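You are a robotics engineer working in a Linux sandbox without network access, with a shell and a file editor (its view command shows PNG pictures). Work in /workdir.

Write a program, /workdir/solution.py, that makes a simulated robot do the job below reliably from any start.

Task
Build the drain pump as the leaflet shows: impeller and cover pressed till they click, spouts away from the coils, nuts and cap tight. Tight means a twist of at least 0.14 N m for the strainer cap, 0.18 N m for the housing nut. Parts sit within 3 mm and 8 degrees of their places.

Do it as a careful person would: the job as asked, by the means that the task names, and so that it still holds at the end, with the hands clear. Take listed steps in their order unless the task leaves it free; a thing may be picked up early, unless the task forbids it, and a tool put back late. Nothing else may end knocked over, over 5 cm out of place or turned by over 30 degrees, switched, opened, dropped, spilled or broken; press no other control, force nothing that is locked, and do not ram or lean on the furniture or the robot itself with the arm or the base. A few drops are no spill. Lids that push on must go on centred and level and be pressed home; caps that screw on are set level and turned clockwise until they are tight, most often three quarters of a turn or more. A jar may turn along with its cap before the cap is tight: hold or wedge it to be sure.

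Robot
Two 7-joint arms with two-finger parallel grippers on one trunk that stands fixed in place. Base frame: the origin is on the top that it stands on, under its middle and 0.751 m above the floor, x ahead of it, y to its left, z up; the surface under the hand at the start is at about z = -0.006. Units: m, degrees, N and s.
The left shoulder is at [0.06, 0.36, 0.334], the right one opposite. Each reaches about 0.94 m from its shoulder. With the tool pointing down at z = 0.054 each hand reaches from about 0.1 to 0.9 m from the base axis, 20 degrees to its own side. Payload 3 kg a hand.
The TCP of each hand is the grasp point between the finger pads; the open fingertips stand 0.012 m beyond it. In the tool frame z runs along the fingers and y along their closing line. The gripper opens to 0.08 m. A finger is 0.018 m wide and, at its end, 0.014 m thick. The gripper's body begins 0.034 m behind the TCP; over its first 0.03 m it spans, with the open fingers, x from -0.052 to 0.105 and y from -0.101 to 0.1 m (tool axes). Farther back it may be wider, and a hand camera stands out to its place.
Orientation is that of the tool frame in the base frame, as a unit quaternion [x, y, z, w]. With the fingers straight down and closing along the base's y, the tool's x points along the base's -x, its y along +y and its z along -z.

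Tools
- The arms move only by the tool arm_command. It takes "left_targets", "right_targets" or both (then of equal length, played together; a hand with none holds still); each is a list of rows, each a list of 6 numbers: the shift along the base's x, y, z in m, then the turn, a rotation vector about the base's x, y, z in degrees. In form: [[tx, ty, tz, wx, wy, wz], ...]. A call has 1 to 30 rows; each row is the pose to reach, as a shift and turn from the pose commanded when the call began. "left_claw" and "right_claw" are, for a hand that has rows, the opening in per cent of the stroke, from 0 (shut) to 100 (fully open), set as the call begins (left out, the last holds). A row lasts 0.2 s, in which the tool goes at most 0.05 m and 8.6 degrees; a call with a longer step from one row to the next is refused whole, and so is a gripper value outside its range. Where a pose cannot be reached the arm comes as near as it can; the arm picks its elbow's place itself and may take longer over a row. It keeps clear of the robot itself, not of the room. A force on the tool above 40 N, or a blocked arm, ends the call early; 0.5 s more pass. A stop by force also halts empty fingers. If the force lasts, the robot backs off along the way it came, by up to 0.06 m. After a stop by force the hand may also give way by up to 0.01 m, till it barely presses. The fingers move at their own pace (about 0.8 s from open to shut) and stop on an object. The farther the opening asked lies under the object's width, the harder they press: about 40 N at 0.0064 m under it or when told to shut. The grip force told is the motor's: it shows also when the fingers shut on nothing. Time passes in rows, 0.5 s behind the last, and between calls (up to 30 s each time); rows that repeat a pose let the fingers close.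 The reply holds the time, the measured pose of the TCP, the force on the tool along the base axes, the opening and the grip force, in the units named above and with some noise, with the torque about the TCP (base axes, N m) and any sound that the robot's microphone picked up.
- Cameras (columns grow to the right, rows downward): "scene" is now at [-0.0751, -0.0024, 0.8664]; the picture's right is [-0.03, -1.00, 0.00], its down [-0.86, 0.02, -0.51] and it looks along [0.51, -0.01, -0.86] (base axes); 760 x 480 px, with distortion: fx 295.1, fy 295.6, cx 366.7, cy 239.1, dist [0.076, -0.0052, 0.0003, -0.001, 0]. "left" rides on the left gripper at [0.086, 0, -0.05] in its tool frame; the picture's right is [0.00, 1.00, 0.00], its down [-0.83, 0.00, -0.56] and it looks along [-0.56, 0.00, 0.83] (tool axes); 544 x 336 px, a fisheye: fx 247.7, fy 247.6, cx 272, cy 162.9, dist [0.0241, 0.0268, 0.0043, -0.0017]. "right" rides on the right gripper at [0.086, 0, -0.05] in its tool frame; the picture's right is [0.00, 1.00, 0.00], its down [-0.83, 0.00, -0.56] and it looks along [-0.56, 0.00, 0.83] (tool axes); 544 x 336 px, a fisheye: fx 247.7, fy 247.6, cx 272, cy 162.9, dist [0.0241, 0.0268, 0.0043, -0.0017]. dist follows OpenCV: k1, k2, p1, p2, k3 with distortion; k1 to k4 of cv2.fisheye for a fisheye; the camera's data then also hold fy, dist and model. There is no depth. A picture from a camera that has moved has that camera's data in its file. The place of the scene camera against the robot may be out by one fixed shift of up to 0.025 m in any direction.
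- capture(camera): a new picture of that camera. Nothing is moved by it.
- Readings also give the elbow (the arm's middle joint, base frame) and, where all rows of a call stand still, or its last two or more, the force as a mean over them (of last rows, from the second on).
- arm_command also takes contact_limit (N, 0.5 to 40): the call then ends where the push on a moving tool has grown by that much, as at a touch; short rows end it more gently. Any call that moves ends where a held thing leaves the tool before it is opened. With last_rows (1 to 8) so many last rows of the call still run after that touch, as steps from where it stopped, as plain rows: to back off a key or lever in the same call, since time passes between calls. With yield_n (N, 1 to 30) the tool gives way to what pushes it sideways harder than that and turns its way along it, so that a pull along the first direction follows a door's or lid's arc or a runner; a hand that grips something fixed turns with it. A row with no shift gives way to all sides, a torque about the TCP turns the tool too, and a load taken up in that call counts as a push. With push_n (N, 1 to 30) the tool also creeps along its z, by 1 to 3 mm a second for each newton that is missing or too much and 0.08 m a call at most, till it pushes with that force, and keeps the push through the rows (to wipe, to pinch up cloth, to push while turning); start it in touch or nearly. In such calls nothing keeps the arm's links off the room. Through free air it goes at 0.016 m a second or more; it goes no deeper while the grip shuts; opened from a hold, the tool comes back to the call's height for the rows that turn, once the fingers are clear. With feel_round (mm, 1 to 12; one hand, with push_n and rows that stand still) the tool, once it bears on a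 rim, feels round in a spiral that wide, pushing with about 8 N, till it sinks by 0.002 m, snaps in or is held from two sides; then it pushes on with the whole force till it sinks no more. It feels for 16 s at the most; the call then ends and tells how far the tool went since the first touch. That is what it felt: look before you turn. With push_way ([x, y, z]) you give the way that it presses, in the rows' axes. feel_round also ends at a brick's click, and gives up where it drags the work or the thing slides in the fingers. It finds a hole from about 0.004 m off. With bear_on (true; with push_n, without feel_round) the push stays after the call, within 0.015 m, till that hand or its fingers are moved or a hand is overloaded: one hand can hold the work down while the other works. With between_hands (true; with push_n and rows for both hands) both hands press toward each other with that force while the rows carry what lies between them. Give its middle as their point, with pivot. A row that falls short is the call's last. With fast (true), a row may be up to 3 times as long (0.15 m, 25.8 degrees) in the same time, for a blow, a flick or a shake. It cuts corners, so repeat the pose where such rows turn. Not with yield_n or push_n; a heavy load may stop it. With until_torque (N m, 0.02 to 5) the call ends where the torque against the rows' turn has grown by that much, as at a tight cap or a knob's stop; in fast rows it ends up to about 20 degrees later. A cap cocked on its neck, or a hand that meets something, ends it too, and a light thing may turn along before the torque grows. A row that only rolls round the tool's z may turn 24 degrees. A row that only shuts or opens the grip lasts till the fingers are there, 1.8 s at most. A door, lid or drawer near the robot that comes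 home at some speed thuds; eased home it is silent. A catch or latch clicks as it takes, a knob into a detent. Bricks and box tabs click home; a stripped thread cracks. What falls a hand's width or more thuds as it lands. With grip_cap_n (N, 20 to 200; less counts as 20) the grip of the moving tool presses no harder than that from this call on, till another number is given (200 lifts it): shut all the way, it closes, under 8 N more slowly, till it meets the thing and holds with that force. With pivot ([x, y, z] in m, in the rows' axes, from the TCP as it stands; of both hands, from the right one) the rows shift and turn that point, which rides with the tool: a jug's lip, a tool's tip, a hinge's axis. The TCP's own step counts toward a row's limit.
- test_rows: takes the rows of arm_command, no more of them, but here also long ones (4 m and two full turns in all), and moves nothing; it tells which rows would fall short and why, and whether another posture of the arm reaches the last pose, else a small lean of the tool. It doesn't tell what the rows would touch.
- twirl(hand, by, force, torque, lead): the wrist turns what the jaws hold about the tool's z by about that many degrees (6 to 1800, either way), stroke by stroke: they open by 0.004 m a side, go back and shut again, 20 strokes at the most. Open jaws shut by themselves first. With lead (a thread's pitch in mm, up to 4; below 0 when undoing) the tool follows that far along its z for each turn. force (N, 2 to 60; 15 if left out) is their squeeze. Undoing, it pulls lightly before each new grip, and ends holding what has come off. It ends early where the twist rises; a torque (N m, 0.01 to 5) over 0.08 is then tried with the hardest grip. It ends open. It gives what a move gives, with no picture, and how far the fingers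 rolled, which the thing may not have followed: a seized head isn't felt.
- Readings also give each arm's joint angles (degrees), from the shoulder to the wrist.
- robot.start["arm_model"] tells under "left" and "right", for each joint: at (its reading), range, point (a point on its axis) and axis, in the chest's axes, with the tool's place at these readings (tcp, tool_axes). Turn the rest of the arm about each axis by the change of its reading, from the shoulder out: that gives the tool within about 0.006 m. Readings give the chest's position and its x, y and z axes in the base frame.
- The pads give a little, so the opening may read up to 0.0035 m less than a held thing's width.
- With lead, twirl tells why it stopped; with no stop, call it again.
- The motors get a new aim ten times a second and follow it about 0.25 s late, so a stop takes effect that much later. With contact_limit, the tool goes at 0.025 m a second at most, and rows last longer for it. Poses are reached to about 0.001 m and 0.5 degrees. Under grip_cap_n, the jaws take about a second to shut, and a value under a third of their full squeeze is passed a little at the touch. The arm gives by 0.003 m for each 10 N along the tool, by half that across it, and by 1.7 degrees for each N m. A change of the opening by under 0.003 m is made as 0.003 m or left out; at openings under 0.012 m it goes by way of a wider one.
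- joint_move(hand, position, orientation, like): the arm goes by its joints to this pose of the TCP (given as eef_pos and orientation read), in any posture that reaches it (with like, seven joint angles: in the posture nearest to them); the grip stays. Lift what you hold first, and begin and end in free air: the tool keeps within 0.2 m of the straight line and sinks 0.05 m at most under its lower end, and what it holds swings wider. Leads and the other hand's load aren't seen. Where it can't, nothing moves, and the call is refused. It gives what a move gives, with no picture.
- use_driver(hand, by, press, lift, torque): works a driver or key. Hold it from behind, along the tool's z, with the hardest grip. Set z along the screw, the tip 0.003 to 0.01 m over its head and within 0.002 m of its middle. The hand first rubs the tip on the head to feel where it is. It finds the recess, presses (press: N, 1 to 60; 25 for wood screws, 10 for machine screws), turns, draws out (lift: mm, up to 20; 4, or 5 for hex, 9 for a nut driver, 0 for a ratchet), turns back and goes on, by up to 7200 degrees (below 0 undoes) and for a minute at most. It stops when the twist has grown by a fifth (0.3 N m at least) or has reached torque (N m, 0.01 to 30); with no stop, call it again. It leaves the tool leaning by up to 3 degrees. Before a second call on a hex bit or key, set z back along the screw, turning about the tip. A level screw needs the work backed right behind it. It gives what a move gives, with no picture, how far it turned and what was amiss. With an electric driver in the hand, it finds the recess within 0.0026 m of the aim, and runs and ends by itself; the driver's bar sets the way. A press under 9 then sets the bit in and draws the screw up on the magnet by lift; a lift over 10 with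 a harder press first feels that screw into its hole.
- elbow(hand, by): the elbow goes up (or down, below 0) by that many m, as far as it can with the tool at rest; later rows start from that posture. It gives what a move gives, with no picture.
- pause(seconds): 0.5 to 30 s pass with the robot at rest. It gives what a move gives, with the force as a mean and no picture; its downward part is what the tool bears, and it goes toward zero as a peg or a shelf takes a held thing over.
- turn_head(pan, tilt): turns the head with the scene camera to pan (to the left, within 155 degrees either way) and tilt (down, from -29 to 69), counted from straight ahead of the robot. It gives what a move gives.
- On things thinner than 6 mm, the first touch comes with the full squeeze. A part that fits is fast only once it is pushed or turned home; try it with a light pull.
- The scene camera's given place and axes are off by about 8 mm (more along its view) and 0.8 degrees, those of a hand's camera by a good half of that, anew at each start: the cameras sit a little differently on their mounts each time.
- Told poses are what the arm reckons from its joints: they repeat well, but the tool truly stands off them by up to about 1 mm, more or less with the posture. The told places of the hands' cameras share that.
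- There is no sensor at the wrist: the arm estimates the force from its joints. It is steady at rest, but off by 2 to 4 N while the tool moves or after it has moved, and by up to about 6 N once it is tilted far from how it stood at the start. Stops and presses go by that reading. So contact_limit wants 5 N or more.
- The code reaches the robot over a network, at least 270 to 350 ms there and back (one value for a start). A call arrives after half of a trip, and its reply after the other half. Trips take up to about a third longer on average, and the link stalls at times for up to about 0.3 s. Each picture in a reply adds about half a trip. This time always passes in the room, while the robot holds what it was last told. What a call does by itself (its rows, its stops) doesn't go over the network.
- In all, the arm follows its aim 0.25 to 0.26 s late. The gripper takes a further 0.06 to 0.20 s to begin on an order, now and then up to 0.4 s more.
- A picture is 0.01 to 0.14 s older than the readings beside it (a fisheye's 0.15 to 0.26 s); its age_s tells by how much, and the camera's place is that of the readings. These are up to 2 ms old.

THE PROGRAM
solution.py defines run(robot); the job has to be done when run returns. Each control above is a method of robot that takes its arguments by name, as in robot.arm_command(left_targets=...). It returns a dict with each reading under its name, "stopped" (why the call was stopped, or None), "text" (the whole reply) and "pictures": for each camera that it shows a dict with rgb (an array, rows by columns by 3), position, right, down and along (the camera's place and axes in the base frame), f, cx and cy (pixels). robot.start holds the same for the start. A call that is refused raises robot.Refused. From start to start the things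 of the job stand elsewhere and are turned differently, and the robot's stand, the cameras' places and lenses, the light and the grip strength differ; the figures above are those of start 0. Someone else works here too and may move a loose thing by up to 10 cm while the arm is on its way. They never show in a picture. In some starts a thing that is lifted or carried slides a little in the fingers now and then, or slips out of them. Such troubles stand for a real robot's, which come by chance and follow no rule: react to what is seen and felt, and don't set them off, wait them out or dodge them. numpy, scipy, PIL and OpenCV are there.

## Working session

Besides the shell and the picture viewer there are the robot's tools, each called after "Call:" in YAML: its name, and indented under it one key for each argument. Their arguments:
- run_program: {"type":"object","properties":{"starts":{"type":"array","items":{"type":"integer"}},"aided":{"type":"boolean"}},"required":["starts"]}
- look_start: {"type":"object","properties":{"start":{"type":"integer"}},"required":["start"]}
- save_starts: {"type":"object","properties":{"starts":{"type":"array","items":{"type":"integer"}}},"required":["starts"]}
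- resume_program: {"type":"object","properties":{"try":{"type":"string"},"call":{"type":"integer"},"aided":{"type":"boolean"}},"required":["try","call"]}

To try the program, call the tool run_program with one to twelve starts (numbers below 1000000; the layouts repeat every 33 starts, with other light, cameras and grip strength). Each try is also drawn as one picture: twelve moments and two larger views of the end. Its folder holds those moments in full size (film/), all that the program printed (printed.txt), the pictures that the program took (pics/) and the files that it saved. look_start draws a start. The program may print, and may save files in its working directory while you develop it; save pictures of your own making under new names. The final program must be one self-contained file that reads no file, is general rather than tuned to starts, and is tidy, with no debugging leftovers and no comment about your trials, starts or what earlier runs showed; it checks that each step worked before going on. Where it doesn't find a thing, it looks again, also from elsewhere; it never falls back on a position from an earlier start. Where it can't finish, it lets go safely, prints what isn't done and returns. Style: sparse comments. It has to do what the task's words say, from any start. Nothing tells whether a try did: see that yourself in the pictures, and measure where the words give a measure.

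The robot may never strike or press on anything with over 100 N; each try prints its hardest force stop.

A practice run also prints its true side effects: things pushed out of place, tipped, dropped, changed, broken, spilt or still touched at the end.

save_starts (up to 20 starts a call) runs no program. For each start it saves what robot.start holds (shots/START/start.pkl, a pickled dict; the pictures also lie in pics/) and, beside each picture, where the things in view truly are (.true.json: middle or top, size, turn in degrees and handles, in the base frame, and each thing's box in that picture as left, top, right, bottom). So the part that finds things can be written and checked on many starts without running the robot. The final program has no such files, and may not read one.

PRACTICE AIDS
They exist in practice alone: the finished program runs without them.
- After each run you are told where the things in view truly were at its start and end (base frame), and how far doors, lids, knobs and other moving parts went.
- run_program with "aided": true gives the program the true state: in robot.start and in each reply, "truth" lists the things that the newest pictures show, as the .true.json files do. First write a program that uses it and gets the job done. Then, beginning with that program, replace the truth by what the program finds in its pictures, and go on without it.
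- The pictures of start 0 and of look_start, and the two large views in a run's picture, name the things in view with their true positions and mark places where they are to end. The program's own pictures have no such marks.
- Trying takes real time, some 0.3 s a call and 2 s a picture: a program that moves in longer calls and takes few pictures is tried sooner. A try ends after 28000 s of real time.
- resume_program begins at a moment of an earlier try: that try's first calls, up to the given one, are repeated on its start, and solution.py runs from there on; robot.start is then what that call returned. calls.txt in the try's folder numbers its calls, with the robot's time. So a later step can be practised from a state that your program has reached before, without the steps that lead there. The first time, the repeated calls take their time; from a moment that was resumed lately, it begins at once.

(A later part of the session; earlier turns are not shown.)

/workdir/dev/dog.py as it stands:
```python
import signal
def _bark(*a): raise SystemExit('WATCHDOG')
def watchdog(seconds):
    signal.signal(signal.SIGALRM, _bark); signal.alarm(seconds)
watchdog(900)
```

Call:
resume_program:
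  try: "runs/033_start105"
  call: 225
  aided: true

```text
start 105: the program ran to its end; ended at 482 s after 15 calls; force stops 0; side effects: none; picture: runs/036_start105/film.png
truly, at the start (base frame, m): pump motor middle [0.348, 0.156, 0.038], turned -19.0 degrees; magnet rotor middle [0.37, 0.383, 0.039], turned -118.0 degrees; brass bearing middle [0.491, 0.542, 0.004], turned -153.0 degrees; red pump seal middle [0.396, 0.498, 0.01], turned -170.0 degrees; pump housing middle [0.379, -0.211, 0.045], turned 91.0 degrees; blue strainer middle [0.214, 0.416, 0.023], turned 13.0 degrees; white impeller middle [0.227, 0.536, 0.007], turned 114.0 degrees; strainer cap middle [0.261, 0.018, 0.018], turned 61.0 degrees; housing nut middle [0.225, -0.073, 0.017], turned -140.0 degrees; housing nut middle [0.211, -0.156, 0.017], turned 33.0 degrees; yellow terminal cover middle [0.301, 0.488, 0.015], turned -79.0 degrees; pump leaflet middle [0.627, 0.134, 0.13], turned -91.0 degrees; housing board middle [0.338, -0.103, 0.002], turned -107.0 degrees
truly, at the end (base frame, m): pump motor middle [0.348, 0.156, 0.038], turned -19.0 degrees; brass bearing middle [0.353, 0.167, 0.064], turned 142.0 degrees; red pump seal middle [0.352, 0.167, 0.064], turned 142.0 degrees; pump housing middle [0.379, -0.211, 0.045], turned 91.0 degrees; blue strainer middle [0.214, 0.416, 0.023], turned 13.0 degrees; white impeller middle [0.352, 0.167, 0.081], turned 85.0 degrees; strainer cap middle [0.261, 0.018, 0.018], turned 61.0 degrees; housing nut middle [0.225, -0.073, 0.017], turned -140.0 degrees; housing nut middle [0.211, -0.156, 0.017], turned 33.0 degrees; yellow terminal cover middle [0.301, 0.488, 0.015], turned -79.0 degrees; pump leaflet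 middle [0.627, 0.134, 0.13], turned -91.0 degrees; rotor board middle [0.37, 0.414, 0.008], turned -94.0 degrees; housing board middle [0.338, -0.103, 0.002], turned -107.0 degrees
```

```bash
cd /workdir; python dev/lg.py 036_105 0 999 m | cut -c1-200
```

```text
225 install ======== seal
229 review -> 3.4 err [-0.6 -0.25 -0.62] tilt 2.6/6 yaw -19.5/143.0 TRUE on pump [3.04 0.18 62.5] home 60 tilt 6 yaw 162.0
229 nudge
230  l 1 [0 0 0 0 0 0.] {claw: 87.5} at [15.1 -20.8 197.6] F [0.3 0.2 -1.2] Tz 0.0 gap 0.0705 0.1
232  l 12 [-0 -0 -47 -0 0 -0.] {cl: 6} at [-1.1 6.0 76.5] F [-0.7 -1.2 1.3] Tz 0.0 gap 0.0705 0.1
233  l 5 [-9.8 1.6 0 -0 -0 -0.] {cl: 5} at [-9.4 5.0 76.5] F [-0.5 0.3 -1.7] Tz -0.0 gap 0.0705 0.0 TOUCH5 
234  l 10 [17.8 -3.3 0.3 -0.0 -0.0 0.1] {cl: 5} at [8.9 7.1 77.0] F [-0.8 -0.2 0.1] Tz -0.0 gap 0.0705 0.5
235  l 5 [-9.5 1.6 0 0 -0 -0.] {cl: 5} at [-0.9 5.9 77.1] F [1.5 -2.1 -1.7] Tz -0.0 gap 0.0705 0.1
240 review -> 2.6 err [0.05 -0.02 -0.41] tilt 2.7/4 yaw -19.4/142.0 TRUE on pump [0.2 -0.8 61.5] home 60 tilt 4 yaw 161.0
240 install -> DONE seal TRUE on pump [0.2 -0.8 61.5] home 60 tilt 4 yaw 161.0
240 END 348
```

```bash
cd /workdir && wc -l src/*.py && cat src/k_fit.py
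```

```text
   98 src/a_geom.py
   96 src/b_kin.py
  157 src/c_shapes.py
   67 src/d_models.py
  211 src/e_vision.py
  141 src/f_search.py
  347 src/g_arm.py
  161 src/h_cell.py
  219 src/i_scout.py
  191 src/j_plan.py
  303 src/k_fit.py
 1991 total
# ---------------------------------------------------------------- assembling

TOUCH = 6
STOP_TWIST = 0.3
IN_HAND, LOOSE_IN_HAND = (2, 0.5, 2, 0.7, 3, 0.7), (3, 1.5, 3, 2, 4, 3)


class Fitter:
    """Puts the parts on the motor, one after the other."""

    def __init__(self, robot):
        self.cell = Cell(robot)
        self.scout = Scout(self.cell)

    def install(self, part):
        cell = self.cell
        cell.caution, cell.clicked = 0.0, False
        for attempt in range(10):
            cell.setbacks = min(attempt, 3)
            try:
                if self.height(part) is None or self.review(part) is None:
                    self.insert(self.fetch(part), part)
                    if self.review(part) is None:
                        raise Trouble("it does not sit in its place")
                self.fasten(part)
                break
            except Trouble as trouble:
                print(f"{part.name}: {trouble}")
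                self.recover()
        else:
            raise Trouble(f"the {part.name} could not be fitted")
        yaw = 0 if part.keyed else heading((inverse(cell.pump.pose) @ part.pose)[:3, 0])
        cell.pump.shape = cell.pump.shape.joined(part.shape, part.seat @ turn(Z, yaw))
        cell.loose.remove(part)
        cell.fitted.append(part)

    def fetch(self, part):
        """Returns an arm that holds the part in a way fit for the pump."""
        for _ in range(5):
            self.scout.locate(part)
            pick, goals = Planner(self.scout, part).next_move()
            self.take(part, pick)
            if goals is None:
                return pick.arm
            self.set_down(pick.arm, goals)
        raise Trouble("it could not be brought into reach")

    def take(self, part, pick):
        arm, others = pick.arm, self.cell.things([part])
        arm.grip(pick.opening)
        arm.travel(pick.posture)
        above = arm.aim
        merit, pose = refine([arm.look()], part.shape, part.pose, (2, 2, 0.01, 0.01, 0.01, 0.01), others, 4)
        if merit < SEEN or norm(difference(pose, part.pose)[:3]) > 3 * MM:
            raise Trouble("it is no longer where it was")
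        if arm.glide(pose @ pick.grasp, 0.005, contact_limit=TOUCH + 2)["stopped"]:
            raise Trouble("the hand met something on its way to it")
        arm.grip(0)
        held, free = inverse(pick.grasp), [2] if part.shape is SEAL else [0, 2]
        held[free, 3] = (inverse(arm.pose) @ pose)[free, 3]
        view = arm.look()
        merit = refine([view], part.shape, view.tool @ held, (1, 1, 1, 1, 1, 1), others, 3)[0]
        if abs(arm.gap - pick.width) > 4.5 * MM or merit < SEEN:
            raise Trouble("the fingers did not close on it properly")
        arm.load, part.pose = Load(part, held, pick.width, held, pose), None
        merit, seen = self.see_load(arm, view, held, 3)
        if merit > LIKELY:
            arm.load.seen = seen
        if arm.glide(above, 0.01)["stopped"]:
            raise Trouble("lifting it was stopped")

    def see_load(self, arm, view, held, search):
        part, others = arm.load.part, self.cell.things()
        step, sights = adjust(lambda x: [(view, part.shape, view.tool @ stepped(held, x * POSE_UNITS), others)],
                              LOOSE_IN_HAND if part.by_eye else IN_HAND, search)
        return support(sights), stepped(held, step * POSE_UNITS)

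    def check_load(self, arm):
        """Follows a part that has slid in the fingers; returns the view."""
        load, shape, view = arm.load, arm.load.part.shape, arm.look()
        slid = inverse(view.tool) @ climb([view], shape, view.tool @ load.seen, self.cell.things())
        slid = stepped(load.seen, difference(load.seen, slid) * (1, 0, 1, 0, 1, load.part.by_eye))
        starts = [(load.seen, 0), (slid, 0)] + [(turn(Y, lean) @ load.seen, 14) for lean in (0, -8, 8)]
        fits = [self.see_load(arm, view, *start) for start in starts]
        merit, seen = best([(fits[0][0] + 0.12, fits[0][1])] + fits[1:])
        if merit < SEEN or not arm.holds():
            raise Trouble("it does not sit in the fingers as it did")
        before, now = (view.pixels(apply(view.tool @ pose, shape.points)) for pose in (load.seen, seen))
        if load.part.by_eye:
            load.pose = load.seen = seen
        elif norm(now - before).mean() > 1:
            load.pose, load.seen = seen @ inverse(load.seen) @ load.pose, seen
        return view

    def hover(self, arm, goals, ground):
        """Brings the load above the best of some goals on a thing; returns that goal's pose on the thing."""
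        load, first = arm.load, ground.pose
        for _ in range(4):
            before = ground.pose
            moved = [dataclasses.replace(goal, pose=before @ inverse(first) @ goal.pose) for goal in goals]
            _, posture, goal = Planner(self.scout, load.part).delivery(arm, inverse(load.pose), load.width, moved,
                                                                       arm.posture)
            if posture is None:
                raise Trouble("its place is out of reach with this grasp")
            arm.travel(posture)
            view, place = self.check_load(arm), inverse(before) @ goal.pose
            if ground is self.cell.pump:
                self.scout.track_pump([view])
            error = difference(arm.pose, shift(z=goal.rise) @ ground.pose @ place @ inverse(load.pose))
            if norm(error[:3]) < 6 * MM and norm(error[3:]) < 5:
                return place
        raise Trouble("it could not be lined up")

    def let_go(self, arm, rise):
        part = arm.load.part
        part.pose, opening, arm.load = arm.pose @ arm.load.pose, arm.load.width + RELEASE_BY, None
        arm.grip(opening)
        arm.glide(shift(z=rise) @ arm.aim, 0.01)

    def set_down(self, arm, goals):
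        place = self.hover(arm, goals, Thing(None, np.eye(4)))
        tool = place @ inverse(arm.load.pose)
        if not arm.glide(shift(z=5 * MM) @ tool, 0.005, contact_limit=TOUCH)["stopped"]:
            arm.glide(shift(z=-MM) @ tool, 0.002, contact_limit=TOUCH)
        self.let_go(arm, APPROACH)

    def insert(self, arm, part):
        """Lowers the part into its place; where it catches, lifts it, looks and tries a little to one side."""
        pump, depth = self.cell.pump, (part.entry - part.release) * MM
        seat = self.hover(arm, Planner(self.scout, part).seats(), pump)
        part.place = min(part.places, key=lambda place: norm(seat[:2, 3] / MM - place))
        for attempt, aside in enumerate(np.array([0, 0, 0.7, 1, 1.2, 1.5, 1.8]) * MM):
            for above in (0.012, 0.004):
                tool = shift(z=depth + above) @ pump.pose @ seat @ inverse(arm.load.pose)
                if arm.glide(tool, 0.005, contact_limit=TOUCH + 2)["stopped"]:
                    raise Trouble("it was stopped above its place")
                if part.by_eye or attempt and above < 0.01:
                    self.scout.follow_pump([self.check_load(arm)])
            tool = shift(*aside * turn(Z, 137 * attempt)[:3, 0]) @ pump.pose @ seat @ inverse(arm.load.pose)
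            short = self.sink(arm, tool, depth)
            if short < (4 * MM if attempt < 3 else depth / 2):
                return self.let_go(arm, depth + HOVER)
        raise Trouble("it did not go into its place")

    def sink(self, arm, tool, depth):
        """Lowers the load to a tool pose, feeling for the way where it is stopped; returns how far it stays above."""
        for height, stride in ((depth + 2.5 * MM, 2 * MM), (max(depth - 5 * MM, 0), 1.5 * MM), (0, 3 * MM)):
            if arm.glide(shift(z=height) @ tool, stride, contact_limit=TOUCH)["stopped"] or not height:
                break
        for feeling in (True, True, False):
            short = arm.pose[2, 3] - tool[2, 3]
            if not arm.holds():
                raise Trouble("it slipped out of the fingers")
            if not feeling or short < 2.5 * MM or arm.load.part.by_eye and short > depth - 6 * MM:
                return short
            arm.rows(np.zeros((2, 6)), push_n=TOUCH, push_way=[0, 0, -1], feel_round=2)
            arm.glide(shift(z=min(tool[2, 3] - arm.pose[2, 3], 0)) @ arm.pose, 3 * MM, contact_limit=TOUCH)

    def height(self, part):
        """How many mm the part's rim stands above its home, or None if the part has not gone into its place."""
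        if part.pose is None:
            return None
        pose = inverse(self.cell.pump.pose @ part.seat) @ part.pose
        off = (apply(pose, part.shape.middle) - part.shape.middle) / MM
        askew = max(tilt(pose), abs(wrap(heading(pose[:3, 0]), part.period)) if part.keyed else 0)
        if norm(off[:2]) > 9 if part.shape is SEAL else norm(off[:2]) > 4 or askew > 12:
            return None
        return off[2] + part.radius * np.radians(tilt(pose)) if part.home + off[2] < part.release + 5 else None

    def review(self, part, arm=None):
        """Measures the pump and the part on it, and returns the part's height."""
        cell = self.cell
        part.pose = cell.pump.pose @ part.seat if self.height(part) is None else part.pose
        views = (arm.look_round if arm else self.scout.look_at)(apply(part.pose, part.shape.high * Z), 0.17, 2)
        if not views:
            raise Trouble("it cannot be seen")
        self.scout.track_pump(views)
        home, others = cell.pump.pose @ part.seat, cell.things([part])
        attitudes = [home @ turn(Z, spin) for spin in range(0, 1 if part.keyed else part.period or 1, 10)]
        pose = best(sweep(views, part.shape, attitude, shifts(2 * MM, np.arange(-2, 12) * MM), others)
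                    for attitude in attitudes)[1]
        merit, pose = refine(views, part.shape, pose, (2, 2, 2, 3, 3, 3), others)
        if merit < SURE:
            attitudes += [turn(Z, a) @ turn(Y, 30) for a in range(0, 360, 20) if part.shape is SEAL]
            astray = identify(views, part.shape, attitudes, apply(home, part.shape.middle * (1, 1, 0)),
                              shifts(0.014, np.arange(0, part.entry - part.home + 3, 2) * MM), others)
            merit, pose = best([(merit, pose), (astray[0] - 0.05, astray[1])])
        part.pose = pose if merit > SEEN else home
        return self.height(part) if merit > SEEN else None

    def fasten(self, part):
        """Presses, screws or nudges the part home, and checks that it is."""
        if part.twist:
            self.screw(part)
        elif part.clicks:
            self.press(part, (14, 22, 28))
        elif self.height(part) < part.snug:
            return
        elif part.shape is SEAL:
            self.nudge(part)
        else:
            self.press(part, (14,))
        height = self.review(part)
        if height is None or height > part.slack:
            raise Trouble("it is not home")
        if part.clicks and not self.cell.clicked:
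            raise Trouble("it has not clicked")

    def press(self, part, forces):
        """Presses on the part's top, harder and harder till it clicks."""
        top = apply(part.pose, part.shape.high * Z)
        arm, posture, pose = Planner(self.scout, part).push(top, part.push_gap * MM)
        arm.grip(part.push_gap * MM)
        arm.travel(posture)
        above = arm.aim
        if arm.glide(shift(z=4 * MM) @ pose, 0.005, contact_limit=TOUCH + 2)["stopped"]:
            raise Trouble("the fingers met something above it")
        for force in forces:
            arm.glide(shift(z=-0.018) @ pose, 0.8 * MM, contact_limit=force)
            arm.glide(shift(z=2 * MM) @ pose, 0.005)
            if self.cell.clicked:
                break
        arm.glide(above, 0.01)

    def nudge(self, part):
        """Shoves a ring that has caught on the way down to and fro between the open fingers, so that it drops."""
        play, seat = 9 * MM, (self.cell.pump.pose @ part.seat)[:3, 3]
        point = np.r_[seat[:2], max(footing(part.shape, part.pose)[2], seat[2]) + 2.5 * MM]
        low_side, gap = part.pose[:3, 2] + (part.pose[:3, 3] - seat) / 0.03, 2 * (part.radius * MM + play)
        arm, posture, pose = Planner(self.scout, part).push(point, gap, low_side)
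        arm.grip(gap)
        arm.travel(posture)
        above, inward = arm.aim, -np.sign(pose[:3, 1] @ low_side)
        if not arm.glide(pose, 0.004, contact_limit=TOUCH)["stopped"]:
            for shove in (play + (0.7 + tilt(part.pose) / 10) * MM, -play - 0.7 * MM, 0):
                arm.glide(pose @ shift(y=inward * shove), 0.002, contact_limit=TOUCH - 1)
        arm.glide(above, 0.01)

    def screw(self, part):
        """Turns the part clockwise, stroke by stroke, till the twist stops stroke after stroke."""
        cell, opening = self.cell, part.grips[0][1] * MM + RELEASE_BY
        point = np.r_[part.place, part.home + 27] * MM
        arm = Planner(self.scout, part).stroke(apply(cell.pump.pose, point), opening)[0]
        if arm.parked:
            self.review(part, arm)
        arm, posture, stroke = Planner(self.scout, part).stroke(apply(cell.pump.pose, point), opening)
        arm.grip(opening)
        arm.travel(posture)
        above = arm.aim
        start = placed(above, apply(cell.pump.pose, point))
        for height in (0.008, 0):
            if arm.glide(shift(z=height) @ start, 0.005, contact_limit=TOUCH)["stopped"]:
                raise Trouble("the fingers did not get round it")
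        most, stops, stiff = 20 if tilt(start) > 179 else 8, [], False
        for _ in range(int(360 * (9 / part.pitch + 1) / stroke) + 20):
            turning, pace = (15, 2.5) if stiff else (stroke, min(150 / part.radius, most))
            step = np.array([0, 0, -part.pitch * MM * turning / 360, 0, 0, -turning])
            reply = arm.rows(np.outer(np.linspace(0, 1, int(turning / pace) + 2), step), 0, until_torque=STOP_TWIST)
            if arm.gap < opening - 0.015:
                raise Trouble("it is not between the fingers")
            twist, turned = arm.reading("ft_torque")[2], wrap(heading(arm.aim[:3, 1]) - heading(start[:3, 1]))
            rolls = [stepped(start, np.r_[np.zeros(5), a]) for a in np.linspace(turned, 0, int(abs(turned) / most) + 2)]
            arm.rows([np.zeros(6)] + [difference(arm.aim, pose) for pose in rolls], opening)
            stops.append("torque" in (reply["stopped"] or ""))
            stiff = stops[-1] or twist - arm.reading("ft_torque")[2] > part.twist + 0.1
            if sum(stops[-5:]) == 4:
                arm.glide(above, 0.01)
                return
        raise Trouble("it did not get tight")

    def recover(self):
        """Frees the hands after a step went wrong: what they still hold is set down."""
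        for arm in self.cell.arms:
            with contextlib.suppress(Trouble):
                if arm.load and not arm.holds():
                    part, pose = arm.load.part, arm.pose @ arm.load.pose
                    part.pose, arm.load = placed(pose, np.r_[pose[:2, 3], self.cell.table]), None
                if not arm.load and arm.reading("gripper_force") > 5:
                    arm.grip(arm.gap + RELEASE_BY)
                arm.back_off()
                if arm.load:
                    self.unload(arm)

    def unload(self, arm):
        load, planner = arm.load, Planner(self.scout, arm.load.part)
        spots = planner.clearings(5)
        for goals in (*map(planner.standing, spots), [Goal(load.origin)], *map(planner.lying, spots)):
            if planner.delivery(arm, inverse(load.pose), load.width, goals, arm.posture)[1] is not None:
                return self.set_down(arm, goals)


def run(robot):
    fitter = Fitter(robot)
    cell = fitter.cell
    try:
        fitter.scout.explore()
        for part in list(cell.loose):
            fitter.install(part)
    except Trouble as trouble:
        print(f"Stopped: {trouble}. Not done: {', '.join(part.name for part in cell.loose)}.")
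    for arm in cell.arms:
        with contextlib.suppress(Trouble):
            arm.travel(PARKED)
```

```bash
cd /workdir && cat src/h_cell.py && cat dev/build.sh dev/wrap.py
```

```text
# ---------------------------------------------------------------- the work cell

@dataclasses.dataclass(eq=False)
class Thing:
    shape: Shape
    pose: np.ndarray = None


@dataclasses.dataclass(eq=False)
class Part:
    """A part of the pump, with its measures in mm."""

    name: str
    shape: Shape
    tone: tuple
    radius: float
    grips: list           # yaw of the hand, width between the pads, offset from the axis
    tips: tuple           # how far up the part the fingertips end, coming from above and from below
    entry: float          # height of its foot on the motor: where it first meets the pump,
    release: float        # where the fingers let go of it,
    home: float           # and where it ends
    places: tuple = ((0, 0),)
    snug: float = 1.9     # how high its rim may seem to stand for it to be left alone,
    slack: float = 2.4    # and for it to count as home
    period: int = 0       # the turn after which it looks the same; 0 if it is round
    keyed: bool = False
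    by_eye: bool = False  # whether the camera tells its pose in the fingers better than the grasp does
    topples: bool = True
    rights: float = 20    # the tilt from which it falls back on its foot
    push_gap: float = 0   # opening of the fingers that press on its top
    clicks: bool = False
    twist: float = 0
    pitch: float = 0
    pose: np.ndarray = None
    place: tuple = (0, 0)

    def attitudes(self):
        """Groups of the ways in which the part may rest, the commonest first."""
        spins = range(0, self.period or 1, 10)
        yield [turn(Z, spin) for spin in spins]
        if self.topples:
            yield from ([turn(Z, a) @ turn(Y, 90) @ turn(Z, spin) for a in range(0, 360, 12)] for spin in spins[::9])
            yield [turn(Z, spin) @ turn(Y, 180) for spin in spins]

    def grasps(self, pose):
        """Ways to take the part at a pose: cost, tool pose on the part, and width."""
        lying, found = abs(pose[2, 2]) < 0.6, []
        for (yaw, width, offset), lean in itertools.product(self.grips, range(-174, 181, 6)):
            hand = hand_pose(yaw, lean)
            _, sideways, down = pose[2, :3] @ hand[:3, :3]
            if down > -0.55 or abs(sideways) > 0.45:
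                continue
            depth = PAD_TIP * abs(hand[2, 2]) + PAD_HALF * abs(hand[2, 0])
            hand = shift(z=(self.tips[0] + depth if abs(lean) <= 90 else self.tips[1] - depth) * MM) @ hand
            if offset:  # a ring that is held by its wall centres itself on the fingertips
                hand = shift(*-PAD_TIP * MM * hand[:2, 2]) @ hand @ shift(y=offset * MM)
            across = turn(Z, yaw)[:3, 0]
            cost = (min(abs(lean), 180 - abs(lean)) / (10 if offset else 28)) ** 2 + 3 * sideways ** 2
            for lift in (0, 3.5, 7) if lying else (0, 2):
                away = (across * np.sign(pose[2, :3] @ across) if lying else Z) * lift * MM
                found.append((cost + lift / (7 if lying else 1), shift(*away) @ hand, width * MM))
        return sorted(found, key=lambda grasp: grasp[0])

    def pinches(self, pose):
        """Like grasps, but wherever the pads meet the part at opposite points: good enough to move it aside."""
        skin, found = apply(pose, self.shape.skin(1.5 * MM)), []
        zero = heading(pose[:3, 2] if abs(pose[2, 2]) < 0.6 else pose[:3, 0])
        for share, yaw, lean, lift in itertools.product((1, 0.5), range(0, 360, 15), range(-45, 46, 15), (0, 3, 6)):
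            hand = placed(hand_pose(zero + yaw, lean), apply(pose, share * self.shape.middle * Z))
            hand[2, 3] = max(hand[2, 3], skin[:, 2].min() + (PAD_TIP + 3) * MM) + lift * MM
            local = apply(inverse(hand), skin)
            local = local[(np.abs(local[:, 0]) < PAD_HALF * MM) & (local[:, 2] < PAD_TIP * MM)]
            if len(local):
                a, b = (local[np.abs(local[:, 1] - end(local[:, 1])) < 0.3 * MM].mean(0) for end in (min, max))
                width, askew = b[1] - a[1], angle(b - a, Y)
                if askew < 17 and 0.01 < width < 0.07 and min(a[2], b[2]) < (PAD_TIP - 3) * MM:
                    grasp = inverse(pose) @ hand @ shift(y=(a[1] + b[1]) / 2)
                    found.append(((lean / 28) ** 2 + askew / 10 + lift / 6, grasp, width))
        return sorted(found, key=lambda grasp: grasp[0])

    @property
    def seat(self):
        return shift(*np.r_[self.place, self.home] * MM)

    def seats(self, place, height):
        yaws = range(0, 360, self.period if self.keyed else 15)
        return [shift(*np.r_[place, height] * MM) @ turn(Z, yaw) for yaw in yaws]


def all_round(width, offsets=(0,)):
    return [(yaw, width, offset) for yaw in range(0, 360, 15) for offset in offsets]


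def pump_parts():
    """The parts in the leaflet's order."""
    nuts = [Part(f"{which} housing nut", NUT, (-0.95, 0.15, 0), 12.5, all_round(25), (13, 17), 80, 72, 66,
                 places=((-STUD, 0), (STUD, 0)), rights=14, twist=0.18, pitch=1) for which in ("first", "second")]
    return [
        Part("rotor", ROTOR, (-1, 0, 0.02), 14, all_round(12), (40, 63), 63, 25, 20, rights=4),
        Part("bearing", BEARING, (-0.5, 0.68, -0.12), 16, all_round(32), (4.5, 7.5), 86, 61.5, 60,
             snug=-np.inf, topples=False, push_gap=18),
        Part("impeller", IMPELLER, (0.15, 0.02, 0), 20, all_round(35)[::4], (4, 9), 86, 76.5, 74,
             period=60, clicks=True),
        Part("seal", SEAL, (-0.6, 0.7, 0.24), 26, all_round(6, (-23, 23)), (3.5, 5.5), 93, 90.5, 60,
             snug=1, slack=3.7, topples=False),
        Part("housing", HOUSING, (-0.6, 0, 0), 40, [g for g in all_round(48) if abs(g[0] % 180 - 90) < 20], (62, 30),
             80, 60.5, 60, period=360, keyed=True, by_eye=True, push_gap=34),
        *nuts,
        Part("strainer", STRAINER, (-0.95, -0.58, 0.06), 18, all_round(12), (37, 50), 138, 104, 101,
             snug=4, slack=4.5),
        Part("strainer cap", CAP, (-0.85, 0.02, 0.02), 28, all_round(56.5), (12, 17), 148, 132, 125.5,
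             twist=0.14, pitch=3),
        Part("terminal cover", COVER, (0.08, 0.75, -0.24), 13, [(0, 18, 0), (90, 26, 0), (180, 18, 0), (270, 26, 0)],
             (5, 13), 54, 46, 44, places=((0, TERMINAL),), period=180, keyed=True, clicks=True)]


class Cell:
    """The robot and what it knows of the things round it."""

    def __init__(self, robot):
        self.robot, self.readings, self.clicked = robot, dict(robot.start), False
        self.arms = [Arm(self, side) for side in ("left", "right")]
        self.table, self.headroom = -0.008, 0.1
        self.caution, self.setbacks = 0.0, 0
        self.pump, self.leaflet, self.boards = Thing(MOTOR), Thing(UNSEEN, np.eye(4)), []
        self.loose, self.fitted = pump_parts(), []
        self.body = [Thing(MAST, np.eye(4))] + [Thing(shape, shift(*arm.chain.shoulder[:2]))
                                                for arm in self.arms for shape in (ARM_FOOT, FOOT_PLATE)]

    def call(self, control, **arguments):
        try:
            reply = getattr(self.robot, control)(**arguments)
        except self.robot.Refused as refusal:
            raise Trouble(f"{control} was refused: {refusal}") from None
        self.readings.update(reply)
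        self.clicked |= any("heard" in line and ("snap" in line or "click" in line)
                            for line in reply["text"].splitlines())
        return reply

    def things(self, ignore=()):
        return [(thing.shape, thing.pose) for thing in (*self.body, self.leaflet, self.pump, *self.boards, *self.loose)
                if thing.pose is not None and thing not in ignore]

    def room(self, points, radii, ignore=()):
        """For each set of balls, its least distance to the table and the things on it."""
        hull = points.min(1), points.max(1)
        gaps = [shape_gap(shape, pose, points, radii, hull) for shape, pose in self.things(ignore)]
        return np.min(gaps + [(points[..., 2] - radii).min(1) - self.table - self.headroom], axis=0)

    def in_view(self, target, eye):
        """Whether nothing but what is at a point itself stands between it and the eye."""
        line = np.linspace(target, eye, 24)
        for shape, pose in self.things():
            points = apply(inverse(pose), line)
            boxed = ((points > shape.low) & (points < shape.high)).all(1)
            boxed &= norm(line - target) > 0.05 * boxed[0]
            if boxed.any() and shape.distance(points[boxed]).min() < 0:
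                return False
        return True


#!/bin/sh
cd /workdir; cat src/*.py dev/dog.py "$@" > solution.py; python3 -m py_compile solution.py && wc -l solution.py
# ---- dev only
import pickle, time, types, traceback, sys, os
np.set_printoptions(precision=2, suppress=True, linewidth=200)
KEY={'rotor':'magnet rotor','bearing':'brass bearing','impeller':'white impeller','seal':'red pump seal','housing':'pump housing','nut':'housing nut','strainer':'blue strainer','cap':'strainer cap','cover':'yellow terminal cover'}
def true_pose(t):
    n = t['name']; T = shift(*t['centre']) @ turn(Z, t['yaw'] + (90 if 'board' in n or 'leaf' in n else 0)) @ shift(z=-t['size'][2] / 2)
    return T @ shift(y={'pump motor': .0125, 'pump housing': -.017}.get(n, 0))
D = types.SimpleNamespace(n=0, calls=[], truth={}, depth=0, log=None, cell=None, ck={}, t0=time.time())
def log(*a):
    print(f"{D.n:4d} {D.cell.readings['time']:6.0f}s", '  ' * D.depth, *a, file=D.log, flush=True)
def note_truth(r):
    for t in r.get('truth') or []:
        k = t['name']
        if 'nut' in k:
            same = [u for u in r['truth'] if u['name'] == k]; old = D.truth.get(k, [])
            keep = [o for o in old if all(norm(np.subtract(o['centre'], u['centre'])) > .003 for u in same)]
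            D.truth[k] = (same + keep)[:4]
        else: D.truth[k] = [t]
def terr(part, pose):
    ts = D.truth.get(KEY[part.name.split()[-1]])
    if not ts or pose is None: return ''
    m = apply(pose, part.shape.middle); t = min(ts, key=lambda t: norm(m - t['centre']))
    if part.shape is HOUSING: m = apply(pose, [0, .017, .039])
    return f"err {(m - t['centre']) / MM} tilt {tilt(pose):.1f}/{t['tilt']} yaw {heading(pose[:3, 0]):.1f}/{t['yaw']}"
def perr():
    ts = D.truth.get('pump motor')
    if not ts or D.cell.pump.pose is None: return ''
    return f"pump err {(difference(true_pose(ts[0]), D.cell.pump.pose) / POSE_UNITS)[[0, 1, 2, 5]]}"
def onpump(part):
    ts, m = D.truth.get(KEY[part.name.split()[-1]]), D.truth.get('pump motor')
    if not ts or not m: return ''
    M = true_pose(m[0]); t = min(ts, key=lambda t: norm(apply(M, np.r_[part.place, part.home] * MM) - t['centre']))
    c = apply(inverse(M), t['centre']) / MM - np.r_[part.place, part.shape.middle[2] / MM] - (0, 17 * (part.shape is HOUSING), 0)
    return f"TRUE on pump {c} home {part.home} tilt {t['tilt']} yaw {wrap(t['yaw'] - m[0]['yaw']):.1f}"
def state(F):
    c = F.cell; m = F.scout.mosaic
    return dict(n=D.n, table=c.table, headroom=c.headroom, pump=c.pump.pose, leaflet=(c.leaflet.shape is LEAFLET, c.leaflet.pose), boards=[(b.shape is ROTOR_BOARD, b.pose) for b in c.boards],
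                loose={p.name: (p.pose, p.place) for p in c.loose}, fitted={p.name: (p.pose, p.place) for p in c.fitted}, mounts=[a.camera.mount for a in c.arms], snaps=c.clicked,
                loads=[a.load and (a.load.part.name, a.load.pose, a.load.width, a.load.seen, a.load.origin) for a in c.arms], truth=dict(D.truth),
                readings={k: v for k, v in c.readings.items() if k not in ('pictures', 'arm_model', 'truth', 'text')})
def restore(F, s, mosaic=None):
    c = F.cell; D.n = s['n']; D.truth = dict(s['truth']); c.table, c.headroom, c.pump.pose, c.clicked = s['table'], s['headroom'], s['pump'], s['snaps']; c.readings.update(s['readings'])
    c.leaflet = Thing(LEAFLET if s['leaflet'][0] else UNSEEN, s['leaflet'][1]); c.boards = [Thing(ROTOR_BOARD if r else HOUSING_BOARD, p) for r, p in s['boards']]
    parts = {p.name: p for p in c.loose}
    for p in list(c.loose):
        if p.name in s['fitted']:
            p.pose, p.place = s['fitted'][p.name]; c.pump.shape = c.pump.shape.joined(p.shape, p.seats(p.place, p.home)[0]); c.loose.remove(p); c.fitted.append(p)
        else: p.pose, p.place = s['loose'][p.name]
    for a, m, l in zip(c.arms, s['mounts'], s['loads']): a.camera.mount = m; a.load = l and Load(parts[l[0]], *(l[1:] + (None,))[:4])
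    if mosaic:
        m = F.scout.mosaic = Mosaic.__new__(Mosaic); m.__dict__.update(mosaic)
    return parts
def traced(cls, name, after=None, before=None):
    if not hasattr(cls, name): return
    f = getattr(cls, name)
    def g(self, *a, **k):
        if before: log(name, before(self, *a))
        D.depth += 1; t = time.time()
        try: r = f(self, *a, **k)
        except Trouble as e:
            D.depth -= 1; log(name, 'TROUBLE', e); raise
        D.depth -= 1
        if after: log(name, '->', after(self, r, *a), f'[{time.time() - t:.0f}]')
        return r
    setattr(cls, name, g)
def instrument():
    raw = Cell.call
    def call(self, control, **a):
        D.cell = self; D.n += 1
        try: r = raw(self, control, **a)
        except Trouble as e:
            D.calls.append((control, a, str(e), None)); log('REFUSED', str(e)[:200]); raise
        note_truth(r); keep = {k: v for k, v in r.items() if k != 'pictures'}
        if control == 'capture':
            p = dict(r['pictures'][a['camera']]); p['rgb'] = cv2.imencode('.png', p['rgb'])[1]; keep['pictures'] = {a['camera']: p}
        D.calls.append((control, a, keep, state(D.F) if control == 'capture' else None))
        heard = [l for l in r['text'].splitlines() if 'heard' in l or 'out of reach' in l or 'felt' in l]
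        if control == 'arm_command':
            h = 'left' if 'left_targets' in a else 'right'; P = np.array(r[h + '_eef_pos'])
            if self.pump.pose is not None and norm((P - self.pump.pose[:3, 3])[:2]) < .09: P = apply(inverse(self.pump.pose), P)
            o = {k: (round(v, 1) if isinstance(v, float) else v) for k, v in a.items() if 'targets' not in k and k != 'push_way'}
            log('.', h[0], len(a[h + '_targets']), np.array(a[h + '_targets'][-1]) / POSE_UNITS, o, 'at', P / MM, 'F', r[h + '_wrist_force'], 'Tz', r[h + '_ft_torque'][2], 'gap', r[h + '_finger_gap'], r[h + '_gripper_force'], r['stopped'] or '', *heard)
        elif r.get('stopped') or heard: log('.', control, r['stopped'], *heard)
        return r
    Cell.call = call
    traced(Scout, 'explore', lambda s, r: '\n' + '\n'.join(f'      {p.name} {"NONE" if p.pose is None else terr(p, p.pose)}' for p in s.cell.loose))
    traced(Scout, 'find_pump', lambda s, r, v: f'{r} {perr()}')
    traced(Scout, 'calibrate', lambda s, r, a, v: f'{a.side} {r} {difference(a.camera.told, a.camera.mount) / POSE_UNITS} {perr()}')
    traced(Scout, 'recognise', lambda s, r, p, v, *a: f'{p.name} {len(v)} {r[0]:.2f} {terr(p, r[1])}')
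    traced(Scout, 'inspect', lambda s, r, p, *a: f'{r} {terr(p, p.pose)}')
    traced(Scout, 'follow_pump', lambda s, r, v: f'{len(v)} {perr()}')
    traced(Scout, 'survey', None, lambda s, o: o)
    traced(Planner, 'next_move', lambda s, r: f'{r[0].arm.side} cost {r[0].cost:.1f} lean {180 - tilt(r[0].grasp):.0f} {"direct" if r[1] is None else "STAGED"}')
    traced(Fitter, 'take', lambda s, r, p, k: terr(p, k.arm.pose @ k.arm.load.pose), lambda s, p, k: '')
    traced(Fitter, 'see_load', lambda s, r, arm, view, *a: f'{r[0]:.2f} {terr(arm.load.part, view.tool @ r[1])}')
    traced(Fitter, 'check_load', lambda s, r, arm: terr(arm.load.part, r.tool @ arm.load.pose))
    for n in ('insert', 'set_down', 'recover', 'press', 'screw', 'let_go', 'hover', 'nudge'): traced(Fitter, n, None, lambda *a: '')
    traced(Fitter, 'sink', lambda s, r, *a: f'{r / MM:.1f}')
    traced(Fitter, 'review', lambda s, r, p, *a: f'{r if r is None else round(r, 1)} {terr(p, p.pose)} {onpump(p)}')
    def ck(s, p):
        D.ck[p.name] = state(s); return '======== ' + p.name
    traced(Fitter, 'install', lambda s, r, p: f'DONE {p.name} {onpump(p)}', ck)
    g = globals(); rf = g['refine']
    def refine_(views, shape, *a, **k):
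        r = rf(views, shape, *a, **k)
        if sys._getframe(1).f_code.co_name not in ('identify', '<genexpr>'): log('refine', sys._getframe(1).f_code.co_name, f'{r[0]:.2f}')
        return r
    g['refine'] = refine_
    init = Fitter.__init__
    def init_(self, robot):
        init(self, robot); D.F = self; D.cell = self.cell; D.start = dict(robot.start); note_truth(robot.start)
    Fitter.__init__ = init_
def resumed(robot, path, name):
    d = pickle.load(open(f'/workdir/runs/{path}/rec.pkl', 'rb'))
    F = Fitter(types.SimpleNamespace(start=d['start'])); F.cell.robot = robot
    return F, restore(F, d['ck'][name], d['mosaic'])
main = run
def run(robot):
    watchdog(LIMIT); D.log = open('log.txt', 'w'); instrument()
    try: main(robot)
    except BaseException:
        traceback.print_exc(file=D.log); print(traceback.format_exc()[-400:])
    finally:
        signal.alarm(0); log('END', f'{time.time() - D.t0:.0f}'); m = D.F.scout.mosaic
        pickle.dump(dict(start=D.start, calls=D.calls, ck=D.ck, n0=D.n - len(D.calls), mosaic=m and dict(points=m.points.astype(np.float32), top=m.top, seen=m.seen)), open('rec.pkl', 'wb'))
LIMIT = 7000
```

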